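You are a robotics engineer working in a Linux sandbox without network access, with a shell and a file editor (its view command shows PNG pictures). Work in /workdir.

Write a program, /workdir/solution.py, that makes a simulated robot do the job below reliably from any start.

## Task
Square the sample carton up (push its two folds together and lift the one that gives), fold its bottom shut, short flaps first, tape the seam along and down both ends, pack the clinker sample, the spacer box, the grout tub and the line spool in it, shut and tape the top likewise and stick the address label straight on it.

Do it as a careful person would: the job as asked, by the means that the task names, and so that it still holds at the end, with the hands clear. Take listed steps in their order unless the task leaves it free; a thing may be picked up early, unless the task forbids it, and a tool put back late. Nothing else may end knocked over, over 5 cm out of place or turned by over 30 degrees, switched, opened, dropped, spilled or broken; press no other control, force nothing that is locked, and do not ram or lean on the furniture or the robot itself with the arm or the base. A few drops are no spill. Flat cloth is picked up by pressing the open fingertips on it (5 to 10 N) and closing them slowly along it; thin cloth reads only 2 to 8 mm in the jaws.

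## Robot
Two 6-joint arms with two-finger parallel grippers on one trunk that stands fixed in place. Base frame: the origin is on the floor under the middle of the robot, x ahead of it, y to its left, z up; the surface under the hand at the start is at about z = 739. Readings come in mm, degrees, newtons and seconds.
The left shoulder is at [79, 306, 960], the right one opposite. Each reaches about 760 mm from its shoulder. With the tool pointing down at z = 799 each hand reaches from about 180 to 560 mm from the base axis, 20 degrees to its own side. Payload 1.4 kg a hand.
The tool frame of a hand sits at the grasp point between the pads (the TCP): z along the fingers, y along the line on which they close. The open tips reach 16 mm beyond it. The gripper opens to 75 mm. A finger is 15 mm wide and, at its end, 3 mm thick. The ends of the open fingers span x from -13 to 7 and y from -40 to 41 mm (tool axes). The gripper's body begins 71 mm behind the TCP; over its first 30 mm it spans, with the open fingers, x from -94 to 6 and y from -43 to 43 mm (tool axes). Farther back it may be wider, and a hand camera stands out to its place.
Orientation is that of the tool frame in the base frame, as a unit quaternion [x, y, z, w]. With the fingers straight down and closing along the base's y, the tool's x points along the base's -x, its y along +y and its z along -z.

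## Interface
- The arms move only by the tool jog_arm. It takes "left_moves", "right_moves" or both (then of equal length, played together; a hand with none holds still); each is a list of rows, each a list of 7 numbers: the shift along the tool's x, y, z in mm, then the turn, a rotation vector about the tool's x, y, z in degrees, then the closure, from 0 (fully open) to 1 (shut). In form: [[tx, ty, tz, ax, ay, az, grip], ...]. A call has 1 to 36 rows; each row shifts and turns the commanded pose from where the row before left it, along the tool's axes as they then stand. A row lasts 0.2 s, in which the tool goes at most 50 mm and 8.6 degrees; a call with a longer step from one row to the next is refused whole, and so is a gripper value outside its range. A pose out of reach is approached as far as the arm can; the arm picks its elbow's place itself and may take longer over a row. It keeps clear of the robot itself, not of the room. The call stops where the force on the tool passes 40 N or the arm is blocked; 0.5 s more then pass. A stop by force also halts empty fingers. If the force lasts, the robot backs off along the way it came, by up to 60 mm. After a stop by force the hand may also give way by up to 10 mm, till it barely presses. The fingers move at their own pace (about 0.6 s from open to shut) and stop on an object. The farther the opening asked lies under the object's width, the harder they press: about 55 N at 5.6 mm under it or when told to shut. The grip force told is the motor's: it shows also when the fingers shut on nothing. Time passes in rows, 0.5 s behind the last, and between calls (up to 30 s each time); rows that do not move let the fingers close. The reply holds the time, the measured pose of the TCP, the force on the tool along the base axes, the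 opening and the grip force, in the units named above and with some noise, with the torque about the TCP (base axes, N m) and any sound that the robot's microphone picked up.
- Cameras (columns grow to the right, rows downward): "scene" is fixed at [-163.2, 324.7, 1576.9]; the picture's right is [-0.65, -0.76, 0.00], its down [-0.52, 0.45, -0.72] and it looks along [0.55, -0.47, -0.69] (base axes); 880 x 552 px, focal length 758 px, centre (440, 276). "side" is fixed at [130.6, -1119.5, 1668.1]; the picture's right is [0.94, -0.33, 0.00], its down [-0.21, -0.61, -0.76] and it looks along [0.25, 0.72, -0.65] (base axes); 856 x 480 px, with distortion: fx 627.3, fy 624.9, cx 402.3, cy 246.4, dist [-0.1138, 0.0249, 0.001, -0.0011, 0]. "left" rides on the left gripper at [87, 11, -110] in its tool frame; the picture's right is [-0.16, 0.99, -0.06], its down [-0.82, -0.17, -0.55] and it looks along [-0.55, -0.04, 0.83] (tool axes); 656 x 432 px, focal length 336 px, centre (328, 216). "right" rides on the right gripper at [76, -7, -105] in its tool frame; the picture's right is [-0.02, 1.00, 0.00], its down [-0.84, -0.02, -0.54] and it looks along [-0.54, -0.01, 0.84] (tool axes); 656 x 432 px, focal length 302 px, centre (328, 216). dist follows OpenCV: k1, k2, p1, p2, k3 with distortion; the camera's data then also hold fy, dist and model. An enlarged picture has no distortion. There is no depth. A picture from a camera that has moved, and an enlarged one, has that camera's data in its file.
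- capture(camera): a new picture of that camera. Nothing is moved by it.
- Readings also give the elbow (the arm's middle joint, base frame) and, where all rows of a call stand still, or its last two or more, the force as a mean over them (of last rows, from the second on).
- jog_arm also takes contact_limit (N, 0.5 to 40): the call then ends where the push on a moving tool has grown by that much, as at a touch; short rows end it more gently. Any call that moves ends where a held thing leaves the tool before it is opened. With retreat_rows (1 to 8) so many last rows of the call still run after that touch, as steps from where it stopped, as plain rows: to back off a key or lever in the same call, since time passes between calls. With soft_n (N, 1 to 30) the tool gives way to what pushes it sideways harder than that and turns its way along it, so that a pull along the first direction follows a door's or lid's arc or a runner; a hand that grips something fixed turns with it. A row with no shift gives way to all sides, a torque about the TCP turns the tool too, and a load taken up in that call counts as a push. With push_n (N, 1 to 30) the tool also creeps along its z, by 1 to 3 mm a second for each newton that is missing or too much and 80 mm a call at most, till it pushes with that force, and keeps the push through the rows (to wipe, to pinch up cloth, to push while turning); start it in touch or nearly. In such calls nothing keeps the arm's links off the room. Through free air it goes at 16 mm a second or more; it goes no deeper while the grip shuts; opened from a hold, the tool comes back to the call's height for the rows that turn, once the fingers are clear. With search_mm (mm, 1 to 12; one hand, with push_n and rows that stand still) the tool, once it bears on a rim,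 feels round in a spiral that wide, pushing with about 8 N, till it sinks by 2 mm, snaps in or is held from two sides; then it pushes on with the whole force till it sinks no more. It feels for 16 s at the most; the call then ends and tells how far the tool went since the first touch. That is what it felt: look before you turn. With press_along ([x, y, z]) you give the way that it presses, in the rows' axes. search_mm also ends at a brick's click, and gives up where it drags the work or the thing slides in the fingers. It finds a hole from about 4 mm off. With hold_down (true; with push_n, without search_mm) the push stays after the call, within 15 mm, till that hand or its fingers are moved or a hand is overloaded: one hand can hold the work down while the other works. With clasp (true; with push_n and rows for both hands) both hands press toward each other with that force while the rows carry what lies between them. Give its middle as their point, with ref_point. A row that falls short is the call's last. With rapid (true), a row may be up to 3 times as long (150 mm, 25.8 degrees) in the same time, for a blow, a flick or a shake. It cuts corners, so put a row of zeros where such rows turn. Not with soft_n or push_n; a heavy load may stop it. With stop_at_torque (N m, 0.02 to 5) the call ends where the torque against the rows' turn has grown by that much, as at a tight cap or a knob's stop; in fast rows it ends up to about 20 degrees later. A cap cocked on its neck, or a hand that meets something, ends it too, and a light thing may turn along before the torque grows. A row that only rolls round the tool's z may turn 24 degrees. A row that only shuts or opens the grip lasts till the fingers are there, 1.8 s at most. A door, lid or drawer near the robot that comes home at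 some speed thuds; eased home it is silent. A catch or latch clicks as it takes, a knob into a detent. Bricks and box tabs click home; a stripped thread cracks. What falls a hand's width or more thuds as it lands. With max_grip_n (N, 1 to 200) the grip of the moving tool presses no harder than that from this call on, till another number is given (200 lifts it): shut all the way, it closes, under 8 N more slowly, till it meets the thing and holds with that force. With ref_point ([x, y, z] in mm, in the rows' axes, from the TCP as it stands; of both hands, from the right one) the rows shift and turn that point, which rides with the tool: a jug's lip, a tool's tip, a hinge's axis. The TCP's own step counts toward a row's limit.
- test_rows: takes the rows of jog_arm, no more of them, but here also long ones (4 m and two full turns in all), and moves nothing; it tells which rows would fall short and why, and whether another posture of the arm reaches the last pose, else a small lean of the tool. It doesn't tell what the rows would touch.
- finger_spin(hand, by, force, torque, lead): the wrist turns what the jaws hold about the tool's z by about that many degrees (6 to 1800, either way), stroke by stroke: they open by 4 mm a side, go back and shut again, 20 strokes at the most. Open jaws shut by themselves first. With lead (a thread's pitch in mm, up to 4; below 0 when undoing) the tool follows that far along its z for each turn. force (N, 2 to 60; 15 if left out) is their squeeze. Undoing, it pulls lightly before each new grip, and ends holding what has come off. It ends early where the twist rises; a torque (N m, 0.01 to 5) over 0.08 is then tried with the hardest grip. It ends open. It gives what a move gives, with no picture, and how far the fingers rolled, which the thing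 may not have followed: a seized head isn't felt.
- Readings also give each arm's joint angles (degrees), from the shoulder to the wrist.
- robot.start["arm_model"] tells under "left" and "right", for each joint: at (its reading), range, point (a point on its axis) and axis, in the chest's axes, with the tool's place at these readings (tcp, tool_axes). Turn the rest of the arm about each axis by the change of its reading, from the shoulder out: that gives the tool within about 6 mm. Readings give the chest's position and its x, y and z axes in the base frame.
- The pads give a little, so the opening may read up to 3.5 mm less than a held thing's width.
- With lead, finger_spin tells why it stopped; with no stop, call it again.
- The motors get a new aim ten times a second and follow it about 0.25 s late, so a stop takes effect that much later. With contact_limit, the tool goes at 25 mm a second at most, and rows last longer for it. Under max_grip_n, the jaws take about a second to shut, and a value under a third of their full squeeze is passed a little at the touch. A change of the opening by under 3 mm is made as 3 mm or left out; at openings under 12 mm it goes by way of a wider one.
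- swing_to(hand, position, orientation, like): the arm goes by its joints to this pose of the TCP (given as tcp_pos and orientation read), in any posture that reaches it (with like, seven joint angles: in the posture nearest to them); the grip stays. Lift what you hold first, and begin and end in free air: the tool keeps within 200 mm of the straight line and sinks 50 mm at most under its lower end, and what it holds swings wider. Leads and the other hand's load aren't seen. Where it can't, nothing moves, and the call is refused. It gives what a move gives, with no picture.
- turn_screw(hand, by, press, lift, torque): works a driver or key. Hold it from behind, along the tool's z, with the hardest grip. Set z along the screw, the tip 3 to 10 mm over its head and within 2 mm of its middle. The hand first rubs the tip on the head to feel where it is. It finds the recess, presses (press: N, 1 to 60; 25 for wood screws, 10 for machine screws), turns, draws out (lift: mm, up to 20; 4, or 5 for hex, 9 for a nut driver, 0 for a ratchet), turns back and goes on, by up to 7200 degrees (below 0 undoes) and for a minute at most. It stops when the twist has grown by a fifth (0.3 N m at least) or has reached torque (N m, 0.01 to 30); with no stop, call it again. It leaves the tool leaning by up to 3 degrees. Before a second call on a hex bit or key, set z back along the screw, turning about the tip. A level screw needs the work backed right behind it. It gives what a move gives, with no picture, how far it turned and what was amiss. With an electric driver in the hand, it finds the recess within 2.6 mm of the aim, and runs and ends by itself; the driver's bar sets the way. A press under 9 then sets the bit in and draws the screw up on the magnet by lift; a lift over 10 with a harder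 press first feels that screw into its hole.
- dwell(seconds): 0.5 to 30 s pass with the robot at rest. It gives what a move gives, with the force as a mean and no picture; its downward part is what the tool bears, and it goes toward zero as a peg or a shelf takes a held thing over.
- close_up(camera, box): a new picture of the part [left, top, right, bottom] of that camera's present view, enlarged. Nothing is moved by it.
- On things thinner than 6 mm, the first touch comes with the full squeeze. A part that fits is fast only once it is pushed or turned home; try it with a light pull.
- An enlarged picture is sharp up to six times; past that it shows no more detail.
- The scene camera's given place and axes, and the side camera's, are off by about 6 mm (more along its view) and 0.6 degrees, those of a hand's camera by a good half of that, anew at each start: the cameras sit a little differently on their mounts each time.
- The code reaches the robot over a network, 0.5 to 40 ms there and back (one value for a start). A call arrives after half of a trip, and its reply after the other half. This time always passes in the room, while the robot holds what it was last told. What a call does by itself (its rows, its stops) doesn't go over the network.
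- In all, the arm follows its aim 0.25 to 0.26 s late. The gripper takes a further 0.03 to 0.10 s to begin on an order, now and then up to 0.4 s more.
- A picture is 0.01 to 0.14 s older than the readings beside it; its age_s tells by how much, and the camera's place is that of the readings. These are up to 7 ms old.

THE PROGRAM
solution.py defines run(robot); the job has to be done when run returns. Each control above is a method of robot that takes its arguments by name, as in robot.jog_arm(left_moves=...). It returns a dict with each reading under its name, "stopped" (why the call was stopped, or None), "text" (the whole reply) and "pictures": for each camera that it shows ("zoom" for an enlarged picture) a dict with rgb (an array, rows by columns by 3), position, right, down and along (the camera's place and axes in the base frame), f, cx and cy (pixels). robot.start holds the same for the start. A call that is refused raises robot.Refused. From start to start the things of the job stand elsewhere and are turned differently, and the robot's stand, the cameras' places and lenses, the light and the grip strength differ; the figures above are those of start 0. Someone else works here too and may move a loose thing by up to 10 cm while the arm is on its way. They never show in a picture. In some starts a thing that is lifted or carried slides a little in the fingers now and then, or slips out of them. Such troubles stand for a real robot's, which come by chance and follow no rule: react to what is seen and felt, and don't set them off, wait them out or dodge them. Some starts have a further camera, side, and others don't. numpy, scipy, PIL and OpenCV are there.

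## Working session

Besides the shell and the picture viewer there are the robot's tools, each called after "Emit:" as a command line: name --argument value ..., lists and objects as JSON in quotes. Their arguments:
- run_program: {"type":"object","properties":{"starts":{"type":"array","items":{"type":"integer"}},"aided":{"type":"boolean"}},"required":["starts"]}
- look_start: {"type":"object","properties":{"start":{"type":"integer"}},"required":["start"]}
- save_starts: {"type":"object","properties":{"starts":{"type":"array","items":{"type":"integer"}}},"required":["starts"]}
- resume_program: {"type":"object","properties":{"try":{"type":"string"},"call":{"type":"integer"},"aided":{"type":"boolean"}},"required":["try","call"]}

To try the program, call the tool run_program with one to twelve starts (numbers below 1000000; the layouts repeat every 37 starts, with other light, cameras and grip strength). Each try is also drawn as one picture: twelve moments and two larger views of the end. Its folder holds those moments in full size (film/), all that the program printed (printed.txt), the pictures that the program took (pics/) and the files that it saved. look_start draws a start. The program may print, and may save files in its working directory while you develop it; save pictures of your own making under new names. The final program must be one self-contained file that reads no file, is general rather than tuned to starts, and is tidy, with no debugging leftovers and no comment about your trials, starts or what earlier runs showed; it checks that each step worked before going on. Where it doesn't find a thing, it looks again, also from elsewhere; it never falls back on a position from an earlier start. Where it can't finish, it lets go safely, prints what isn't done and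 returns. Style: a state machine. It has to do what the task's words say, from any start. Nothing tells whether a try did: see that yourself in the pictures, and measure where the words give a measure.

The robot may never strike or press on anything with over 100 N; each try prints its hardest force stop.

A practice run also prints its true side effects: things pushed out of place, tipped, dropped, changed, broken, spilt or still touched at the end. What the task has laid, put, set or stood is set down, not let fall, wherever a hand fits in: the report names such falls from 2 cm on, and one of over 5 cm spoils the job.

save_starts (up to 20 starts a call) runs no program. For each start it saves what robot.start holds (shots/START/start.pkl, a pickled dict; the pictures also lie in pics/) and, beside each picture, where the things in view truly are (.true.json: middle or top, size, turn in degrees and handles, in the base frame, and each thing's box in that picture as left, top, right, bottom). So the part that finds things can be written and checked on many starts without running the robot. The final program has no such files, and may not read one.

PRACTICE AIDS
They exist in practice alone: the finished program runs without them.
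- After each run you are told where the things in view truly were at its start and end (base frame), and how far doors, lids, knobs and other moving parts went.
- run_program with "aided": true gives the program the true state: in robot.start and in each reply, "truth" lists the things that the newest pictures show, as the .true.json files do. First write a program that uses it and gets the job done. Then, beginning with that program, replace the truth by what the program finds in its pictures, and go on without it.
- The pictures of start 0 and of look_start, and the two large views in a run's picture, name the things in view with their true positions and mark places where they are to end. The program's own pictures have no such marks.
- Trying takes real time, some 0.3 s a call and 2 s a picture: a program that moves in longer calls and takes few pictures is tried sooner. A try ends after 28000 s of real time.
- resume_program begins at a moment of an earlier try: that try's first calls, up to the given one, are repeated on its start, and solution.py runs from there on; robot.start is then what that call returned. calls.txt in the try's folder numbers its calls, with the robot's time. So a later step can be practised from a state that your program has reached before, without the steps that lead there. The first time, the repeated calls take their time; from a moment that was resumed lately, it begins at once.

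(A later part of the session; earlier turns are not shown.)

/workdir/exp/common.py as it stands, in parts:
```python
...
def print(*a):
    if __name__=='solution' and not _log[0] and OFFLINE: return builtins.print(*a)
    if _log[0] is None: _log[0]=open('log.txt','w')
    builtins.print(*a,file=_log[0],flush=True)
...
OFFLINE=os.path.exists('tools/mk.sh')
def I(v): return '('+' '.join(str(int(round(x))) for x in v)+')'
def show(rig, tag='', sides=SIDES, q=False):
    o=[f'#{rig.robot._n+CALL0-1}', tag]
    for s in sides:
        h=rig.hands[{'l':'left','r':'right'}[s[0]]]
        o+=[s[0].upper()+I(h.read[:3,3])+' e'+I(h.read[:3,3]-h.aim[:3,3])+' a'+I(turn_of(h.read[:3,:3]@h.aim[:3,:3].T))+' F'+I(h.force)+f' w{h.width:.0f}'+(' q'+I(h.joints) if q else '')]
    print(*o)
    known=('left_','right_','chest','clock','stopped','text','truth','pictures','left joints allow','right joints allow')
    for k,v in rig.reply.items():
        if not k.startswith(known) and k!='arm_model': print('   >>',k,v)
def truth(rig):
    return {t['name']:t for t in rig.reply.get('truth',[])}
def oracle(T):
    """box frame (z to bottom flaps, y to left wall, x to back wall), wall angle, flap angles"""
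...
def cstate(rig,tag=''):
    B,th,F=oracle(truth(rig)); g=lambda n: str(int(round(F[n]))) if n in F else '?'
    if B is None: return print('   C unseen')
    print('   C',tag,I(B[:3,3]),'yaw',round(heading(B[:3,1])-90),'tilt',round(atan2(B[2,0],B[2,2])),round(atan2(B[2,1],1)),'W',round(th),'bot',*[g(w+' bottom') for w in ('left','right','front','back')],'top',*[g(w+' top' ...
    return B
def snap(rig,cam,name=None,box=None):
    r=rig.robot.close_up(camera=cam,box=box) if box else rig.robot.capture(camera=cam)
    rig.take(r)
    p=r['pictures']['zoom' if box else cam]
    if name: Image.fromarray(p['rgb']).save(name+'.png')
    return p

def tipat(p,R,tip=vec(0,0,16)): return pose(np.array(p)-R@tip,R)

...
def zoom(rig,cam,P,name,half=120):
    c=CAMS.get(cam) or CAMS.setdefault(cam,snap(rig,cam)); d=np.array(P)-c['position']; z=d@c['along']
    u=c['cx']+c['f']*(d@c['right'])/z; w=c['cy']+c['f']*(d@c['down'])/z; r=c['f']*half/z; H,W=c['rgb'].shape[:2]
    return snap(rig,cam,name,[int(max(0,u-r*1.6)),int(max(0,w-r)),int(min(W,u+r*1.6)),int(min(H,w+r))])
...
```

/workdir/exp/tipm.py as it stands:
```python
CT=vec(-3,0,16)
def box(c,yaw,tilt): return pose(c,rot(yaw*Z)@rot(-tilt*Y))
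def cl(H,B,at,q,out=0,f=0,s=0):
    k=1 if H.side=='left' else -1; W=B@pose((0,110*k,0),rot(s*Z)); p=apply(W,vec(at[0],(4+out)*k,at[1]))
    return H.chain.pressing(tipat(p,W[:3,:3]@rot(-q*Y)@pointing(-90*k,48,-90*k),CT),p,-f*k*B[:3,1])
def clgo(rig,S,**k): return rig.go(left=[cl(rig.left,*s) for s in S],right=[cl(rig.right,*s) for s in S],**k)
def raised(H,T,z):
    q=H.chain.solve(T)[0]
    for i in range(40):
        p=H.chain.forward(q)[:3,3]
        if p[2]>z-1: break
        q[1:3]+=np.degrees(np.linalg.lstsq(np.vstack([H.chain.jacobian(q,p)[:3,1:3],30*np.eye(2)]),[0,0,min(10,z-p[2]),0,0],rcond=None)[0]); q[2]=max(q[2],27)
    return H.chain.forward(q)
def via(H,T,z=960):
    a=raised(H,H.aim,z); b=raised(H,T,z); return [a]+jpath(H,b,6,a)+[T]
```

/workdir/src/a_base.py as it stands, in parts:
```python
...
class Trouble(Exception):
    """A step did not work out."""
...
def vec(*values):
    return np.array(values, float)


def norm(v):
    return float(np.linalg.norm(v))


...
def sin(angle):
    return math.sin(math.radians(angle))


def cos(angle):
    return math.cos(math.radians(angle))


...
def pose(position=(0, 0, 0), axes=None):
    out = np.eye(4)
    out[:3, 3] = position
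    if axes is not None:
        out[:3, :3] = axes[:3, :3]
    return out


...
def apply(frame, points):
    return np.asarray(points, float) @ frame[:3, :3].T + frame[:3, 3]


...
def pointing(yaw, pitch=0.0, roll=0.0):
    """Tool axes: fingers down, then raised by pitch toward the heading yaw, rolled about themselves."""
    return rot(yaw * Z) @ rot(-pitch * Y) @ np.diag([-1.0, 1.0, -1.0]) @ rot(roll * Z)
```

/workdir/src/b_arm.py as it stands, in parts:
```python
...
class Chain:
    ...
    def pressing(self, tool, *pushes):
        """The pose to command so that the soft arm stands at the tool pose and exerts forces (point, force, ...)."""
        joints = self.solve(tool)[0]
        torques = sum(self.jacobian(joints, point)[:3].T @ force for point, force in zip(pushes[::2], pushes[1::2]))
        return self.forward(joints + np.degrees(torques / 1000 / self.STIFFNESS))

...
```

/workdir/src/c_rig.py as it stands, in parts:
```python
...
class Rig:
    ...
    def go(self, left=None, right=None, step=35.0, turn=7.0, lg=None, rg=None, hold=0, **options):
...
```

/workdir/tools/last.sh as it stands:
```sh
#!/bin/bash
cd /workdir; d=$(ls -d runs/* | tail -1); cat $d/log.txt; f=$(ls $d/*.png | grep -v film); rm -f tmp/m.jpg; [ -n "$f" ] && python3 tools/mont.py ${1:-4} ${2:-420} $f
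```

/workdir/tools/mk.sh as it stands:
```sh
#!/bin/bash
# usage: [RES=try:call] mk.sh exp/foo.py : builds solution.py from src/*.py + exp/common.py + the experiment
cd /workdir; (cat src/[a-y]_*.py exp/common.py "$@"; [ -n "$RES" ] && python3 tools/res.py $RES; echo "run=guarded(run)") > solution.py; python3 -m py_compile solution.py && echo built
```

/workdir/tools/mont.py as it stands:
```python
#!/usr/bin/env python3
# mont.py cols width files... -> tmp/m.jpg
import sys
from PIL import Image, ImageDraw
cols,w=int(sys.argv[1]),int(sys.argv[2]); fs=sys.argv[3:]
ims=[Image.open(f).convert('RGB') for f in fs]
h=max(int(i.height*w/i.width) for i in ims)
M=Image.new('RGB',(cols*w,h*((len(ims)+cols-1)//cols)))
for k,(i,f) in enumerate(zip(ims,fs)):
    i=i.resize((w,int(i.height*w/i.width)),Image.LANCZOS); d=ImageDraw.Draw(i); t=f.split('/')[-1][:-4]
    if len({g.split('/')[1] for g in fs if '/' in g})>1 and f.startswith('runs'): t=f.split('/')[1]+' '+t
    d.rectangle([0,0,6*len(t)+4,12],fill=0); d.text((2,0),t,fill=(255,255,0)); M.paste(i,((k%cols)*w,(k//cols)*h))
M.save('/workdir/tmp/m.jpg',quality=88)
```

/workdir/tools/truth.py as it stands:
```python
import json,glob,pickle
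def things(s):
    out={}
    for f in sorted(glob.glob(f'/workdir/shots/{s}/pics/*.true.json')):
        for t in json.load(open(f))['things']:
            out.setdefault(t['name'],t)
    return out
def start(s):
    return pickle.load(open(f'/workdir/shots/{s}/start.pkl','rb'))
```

```bash
cd /workdir && tools/last.sh
```

```text
   C  (473 -60 819) yaw -26 tilt 86 -3 W 121 bot 0 0 1 -9 top 0 ? ? -1
#84 118 L(532 53 815) e(23 -6 68) a(-9 -4 -1) F(2 4 11) w0 R(409 19 900) e(-2 -21 18) a(-5 -3 -3) F(-6 -9 3) w3
   C  (468 -57 810) yaw -27 tilt 90 2 W 135 bot 0 0 1 -4 top ? ? ? -1
#88 158 R(407 33 871) e(-3 -7 70) a(-5 -12 -5) F(-9 -5 12) w3
   C  (457 -91 820) yaw -23 tilt 85 0 W 111 bot 0 0 1 -12 top 0 ? ? -1
#93 90 R(386 -34 914) e(-2 -2 0) a(-1 -1 -1) F(0 2 -1) w3
   >> taken 
   C  (464 -124 879) yaw -16 tilt 13 0 W 86 bot 0 0 1 8 top ? 0 ? -1
#95 up R(513 -149 990) e(12 6 15) a(3 -5 -1) F(3 1 4) w3
   C  (450 -125 866) yaw -12 tilt 0 0 W 86 bot 0 0 1 1 top 0 ? ? ?
#100 free R(524 -152 1037) e(-1 2 -3) a(0 0 0) F(4 2 1) w75
   >> taken 
#102 pre L(478 36 973) e(0 0 2) a(0 0 0) F(1 -1 1) w0 R(409 -282 973) e(0 1 3) a(0 0 0) F(2 -1 0) w0
   C  (450 -125 866) yaw -12 tilt 0 0 W 86 bot 0 0 1 1 top 0 0 2 ?
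0 W 86 flaps [ 0.  -0.5  1.2  1.4] (-1 0 0) (0 0 -1)
15 W 86 flaps [5.9 5.8 1.2 1.4] (-1 2 0) (-1 -2 -1)
30 W 86 flaps [18.5 21.4  1.   0.8] (-2 4 0) (-1 -4 1)
45 W 86 flaps [33.9 35.6  0.  -0.1] (-2 5 0) (0 -4 1)
60 W 87 flaps [18.  47.6  0.  -0.3] (0 1 0) (1 -2 2)
75 W 87 flaps [18.1 57.2  0.  -0.3] (-1 0 2) (1 0 5)
90 W 88 flaps [20.  79.2  0.  -0.7] (-1 -1 4) (1 1 4)
90 W 88 flaps [20.8 92.2  0.  -0.7] (-2 -2 7) (-1 0 4)
#120  L(468 -82 955) e(13 -21 49) a(-6 -7 -2) F(-2 -2 7) w0 R(429 -174 929) e(13 7 20) a(2 -5 1) F(-1 1 4) w0
   >> 4.38 times; it has an f, cx and cy of its own 
75 W 87 flaps [16.7 77.6  0.  -0.7] (0 -3 8) (0 1 1)
60 W 87 flaps [30.8 48.6  0.  -0.7] (1 0 5) (0 1 -1)
45 W 87 flaps [19.5 48.5  0.  -0.7] (0 0 0) (0 0 -1)
30 W 87 flaps [15.7 48.5  0.  -0.7] (0 0 0) (0 1 -1)
60 W 87 flaps [15.7 48.5  0.  -0.7] (-2 0 0) (-1 0 0)
90 W 86 flaps [15.7 48.7  0.  -0.7] (0 0 0) (1 0 1)
105 W 86 flaps [21.8 55.6  0.  -1.1] (-1 1 1) (-1 -3 7)
120 W 86 flaps [26.1 64.4  0.  -3. ] (0 1 1) (-3 -5 14)
120 W 86 flaps [27.  66.3  0.  -3.4] (0 1 1) (-3 -6 18)
105 W 86 flaps [25.3 66.4  0.  -3.4] (-1 1 0) (-2 -4 17)
90 W 87 flaps [19.5 78.8  0.  -1.8] (-1 0 0) (1 0 12)
75 W 87 flaps [19.5 69.6  0.  -1.4] (0 0 0) (2 1 7)
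60 W 87 flaps [19.5 48.6  0.  -1.4] (0 0 0) (0 1 -1)
45 W 87 flaps [19.5 48.6  0.  -1.4] (0 0 0) (0 0 -1)
   C  (458 -75 866) yaw -16 tilt 0 0 W 87 bot 20 49 0 -1 top 0 0 ? ?
   C  (458 -75 866) yaw -16 tilt 0 0 W 87 bot 20 49 0 -1 top 0 0 ? ?
#152 end L(465 12 1034) e(1 0 -3) a(0 1 0) F(1 0 0) w0 R(431 -261 1038) e(-1 0 0) a(0 0 0) F(-1 1 0) w0
```

View /workdir/tmp/m.jpg

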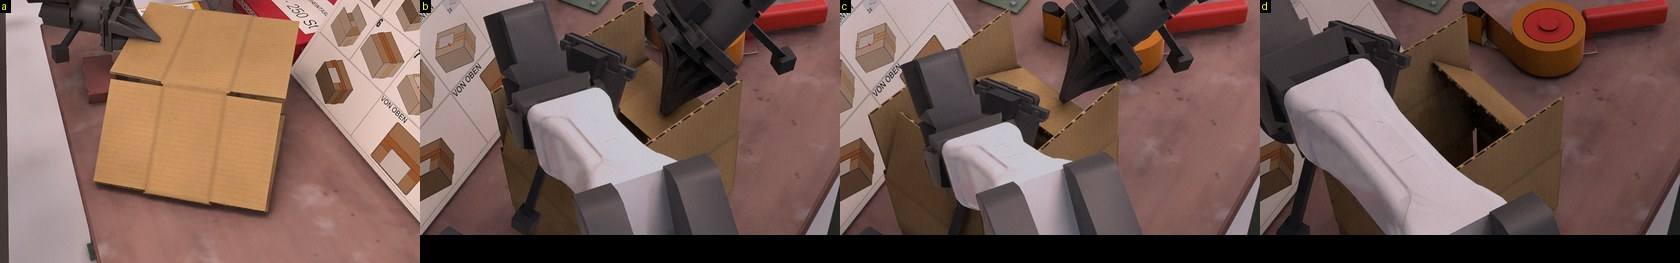

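```bash
cd /workdir
sed -i "s/if not k.startswith(known) and k!='arm_model'/if not k.startswith(known) and k!='arm_model' and 'left_tcp_pos' in rig.reply/" exp/common.py
cat > exp/e13.py <<'E'
def run(robot):
    rig=Rig(robot); R=rig.right; L=rig.left
    snap(rig,'side'); B=cstate(rig)
    if OFFLINE: B=box((450,-125,866),-12,0)
    def sp(H,a,F=0*X,r=56):
        k=1 if H is L else -1; W=B@pose((0,110*k,46.5)); p=apply(W,(0,k*(-r*sin(a)+4*cos(a)),r*cos(a)+4*sin(a)))
        return H.chain.pressing(tipat(p,W[:3,:3]@pointing(-90*k+(20 if k>0 else -20),50,0),vec(-13+min(20,max(0,a)/3),0,16)),p,F)
    def lf(H,a,F=0*X,r=56):
        k=1 if H is R else -1; W=B@pose((80*k,-k*max(0,a-30)*.9,50.5)); p=apply(W,(k*(-r*sin(a)+4*cos(a))+(k>0)*max(0,45-a)*.45,0,r*cos(a)+4*sin(a)))
        return H.chain.pressing(tipat(p,W[:3,:3]@(pointing(-45,55,0) if k<0 else pointing(70,45,0)),CT),p,F)
    rig.go(left=via(L,sp(L,-25),1040),right=via(R,sp(R,-25),1040),lg=1,rg=1)
    def to(f,A):
        for a in A:
            cap=lambda F: -F*min(1,12/max(norm(F),.1))
            rig.go(left=f(L,a,cap(L.force)),right=f(R,a,cap(R.force)),step=8,hold=3); B2,th,F=oracle(truth(rig)); g=lambda n:F.get(n+' bottom',np.nan)
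            print(a,'W',round(th),'flaps',np.array([g(n) for n in ('left','right','front','back')]),I(L.force@B[:3,:3]),I(R.force@B[:3,:3]),I((B2[:3,3]-B[:3,3])@B[:3,:3]))
            if abs(th-90)>25 and not OFFLINE: raise Trouble('shear')
    to(sp,(0,20,40,60,80,95,105,115,115)); zoom(rig,'side',B[:3,3]+60*Z,'a',130); show(rig)
    A=(90,70,50,30,0); rig.go(left=[sp(L,a) for a in A],right=[sp(R,a) for a in A],step=15); 
    if not OFFLINE: B=cstate(rig)
    rig.go(left=via(L,lf(L,-25),1050),right=via(R,lf(R,-15),1050)); show(rig); cstate(rig)
    to(lf,(0,15,30,45)); zoom(rig,'side',B[:3,3]+60*Z,'b',130); to(lf,(60,75,90,92)); zoom(rig,'side',B[:3,3]+60*Z,'c',130); show(rig)
E
RES=29:100 tools/mk.sh exp/sq.py exp/tipm.py exp/e13.py; python3 tools/dry.py 29:100 2>&1| grep -v flaps| tail -3 | cut -c1-200
```

```text
built
dry ok
```

```bash
cd /workdir && ls -la . src exp tools && cat exp/e13.py
```

```text
.:
total 76
drwxr-xr-x 11 agent agent  4096 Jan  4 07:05 .
drwxr-xr-x 22 root  root   4096 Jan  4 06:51 ..
drwxr-xr-x  2 agent agent  4096 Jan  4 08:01 __pycache__
drwxr-xr-x  2 agent agent  4096 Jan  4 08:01 exp
drwxr-xr-x  2 agent agent  4096 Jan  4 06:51 pics
drwxr-xr-x 29 agent agent  4096 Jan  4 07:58 runs
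drwxr-xr-x 39 agent agent  4096 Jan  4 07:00 shots
-rw-r--r--  1 agent agent 22996 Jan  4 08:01 solution.py
drwxr-xr-x  2 agent agent  4096 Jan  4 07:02 src
drwxr-xr-x  3 agent agent  4096 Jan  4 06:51 start0
drwxr-xr-x  2 agent agent  4096 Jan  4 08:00 tmp
drwxr-xr-x  2 agent agent  4096 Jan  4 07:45 tools

exp:
total 80
drwxr-xr-x  2 agent agent 4096 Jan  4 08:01 .
drwxr-xr-x 11 agent agent 4096 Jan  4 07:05 ..
-rw-r--r--  1 agent agent 6082 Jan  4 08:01 common.py
-rw-r--r--  1 agent agent  576 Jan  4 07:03 e1.py
-rw-r--r--  1 agent agent 1141 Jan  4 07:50 e10.py
-rw-r--r--  1 agent agent 1251 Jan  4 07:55 e11.py
-rw-r--r--  1 agent agent 2645 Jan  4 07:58 e12.py
-rw-r--r--  1 agent agent 1705 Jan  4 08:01 e13.py
-rw-r--r--  1 agent agent  254 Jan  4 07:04 e2.py
-rw-r--r--  1 agent agent 1203 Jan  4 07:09 e3.py
-rw-r--r--  1 agent agent 1893 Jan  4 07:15 e4.py
-rw-r--r--  1 agent agent  849 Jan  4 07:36 e5.py
-rw-r--r--  1 agent agent  942 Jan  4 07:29 e6.py
-rw-r--r--  1 agent agent  818 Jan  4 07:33 e7.py
-rw-r--r--  1 agent agent 1461 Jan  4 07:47 e8.py
-rw-r--r--  1 agent agent 1354 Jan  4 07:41 e9.py
-rw-r--r--  1 agent agent  738 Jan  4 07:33 gun.py
-rw-r--r--  1 agent agent 2330 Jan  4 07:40 sq.py
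-rw-r--r--  1 agent agent  835 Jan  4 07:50 tipm.py

src:
total 24
drwxr-xr-x  2 agent agent 4096 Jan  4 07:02 .
drwxr-xr-x 11 agent agent 4096 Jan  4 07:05 ..
-rw-r--r--  1 agent agent 2542 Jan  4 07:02 a_base.py
-rw-r--r--  1 agent agent 5558 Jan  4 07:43 b_arm.py
-rw-r--r--  1 agent agent 3818 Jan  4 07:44 c_rig.py

tools:
total 60
drwxr-xr-x  2 agent agent 4096 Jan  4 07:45 .
drwxr-xr-x 11 agent agent 4096 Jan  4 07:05 ..
-rw-r--r--  1 agent agent  947 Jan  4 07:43 body.py
-rw-r--r--  1 agent agent 1413 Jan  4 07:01 cam.py
-rw-r--r--  1 agent agent 1948 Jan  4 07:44 dry.py
-rw-r--r--  1 agent agent  658 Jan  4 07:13 fitk.py
-rwxr-xr-x  1 agent agent  178 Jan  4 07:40 last.sh
-rwxr-xr-x  1 agent agent  306 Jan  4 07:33 mk.sh
-rwxr-xr-x  1 agent agent  719 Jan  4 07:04 mont.py
-rw-r--r--  1 agent agent  570 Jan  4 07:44 r2.py
-rw-r--r--  1 agent agent 1114 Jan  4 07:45 r3.py
-rw-r--r--  1 agent agent  448 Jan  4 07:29 reach.py
-rw-r--r--  1 agent agent  236 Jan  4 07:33 res.py
-rw-r--r--  1 agent agent 1045 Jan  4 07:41 tops.py
-rw-r--r--  1 agent agent  305 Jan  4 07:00 truth.py
def run(robot):
    rig=Rig(robot); R=rig.right; L=rig.left
    snap(rig,'side'); B=cstate(rig)
    if OFFLINE: B=box((450,-125,866),-12,0)
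    def sp(H,a,F=0*X,r=56):
        k=1 if H is L else -1; W=B@pose((0,110*k,46.5)); p=apply(W,(0,k*(-r*sin(a)+4*cos(a)),r*cos(a)+4*sin(a)))
        return H.chain.pressing(tipat(p,W[:3,:3]@pointing(-90*k+(20 if k>0 else -20),50,0),vec(-13+min(20,max(0,a)/3),0,16)),p,F)
    def lf(H,a,F=0*X,r=56):
        k=1 if H is R else -1; W=B@pose((80*k,-k*max(0,a-30)*.9,50.5)); p=apply(W,(k*(-r*sin(a)+4*cos(a))+(k>0)*max(0,45-a)*.45,0,r*cos(a)+4*sin(a)))
        return H.chain.pressing(tipat(p,W[:3,:3]@(pointing(-45,55,0) if k<0 else pointing(70,45,0)),CT),p,F)
    rig.go(left=via(L,sp(L,-25),1040),right=via(R,sp(R,-25),1040),lg=1,rg=1)
    def to(f,A):
        for a in A:
            cap=lambda F: -F*min(1,12/max(norm(F),.1))
            rig.go(left=f(L,a,cap(L.force)),right=f(R,a,cap(R.force)),step=8,hold=3); B2,th,F=oracle(truth(rig)); g=lambda n:F.get(n+' bottom',np.nan)
            print(a,'W',round(th),'flaps',np.array([g(n) for n in ('left','right','front','back')]),I(L.force@B[:3,:3]),I(R.force@B[:3,:3]),I((B2[:3,3]-B[:3,3])@B[:3,:3]))
            if abs(th-90)>25 and not OFFLINE: raise Trouble('shear')
    to(sp,(0,20,40,60,80,95,105,115,115)); zoom(rig,'side',B[:3,3]+60*Z,'a',130); show(rig)
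    A=(90,70,50,30,0); rig.go(left=[sp(L,a) for a in A],right=[sp(R,a) for a in A],step=15); 
    if not OFFLINE: B=cstate(rig)
    rig.go(left=via(L,lf(L,-25),1050),right=via(R,lf(R,-15),1050)); show(rig); cstate(rig)
    to(lf,(0,15,30,45)); zoom(rig,'side',B[:3,3]+60*Z,'b',130); to(lf,(60,75,90,92)); zoom(rig,'side',B[:3,3]+60*Z,'c',130); show(rig)
```

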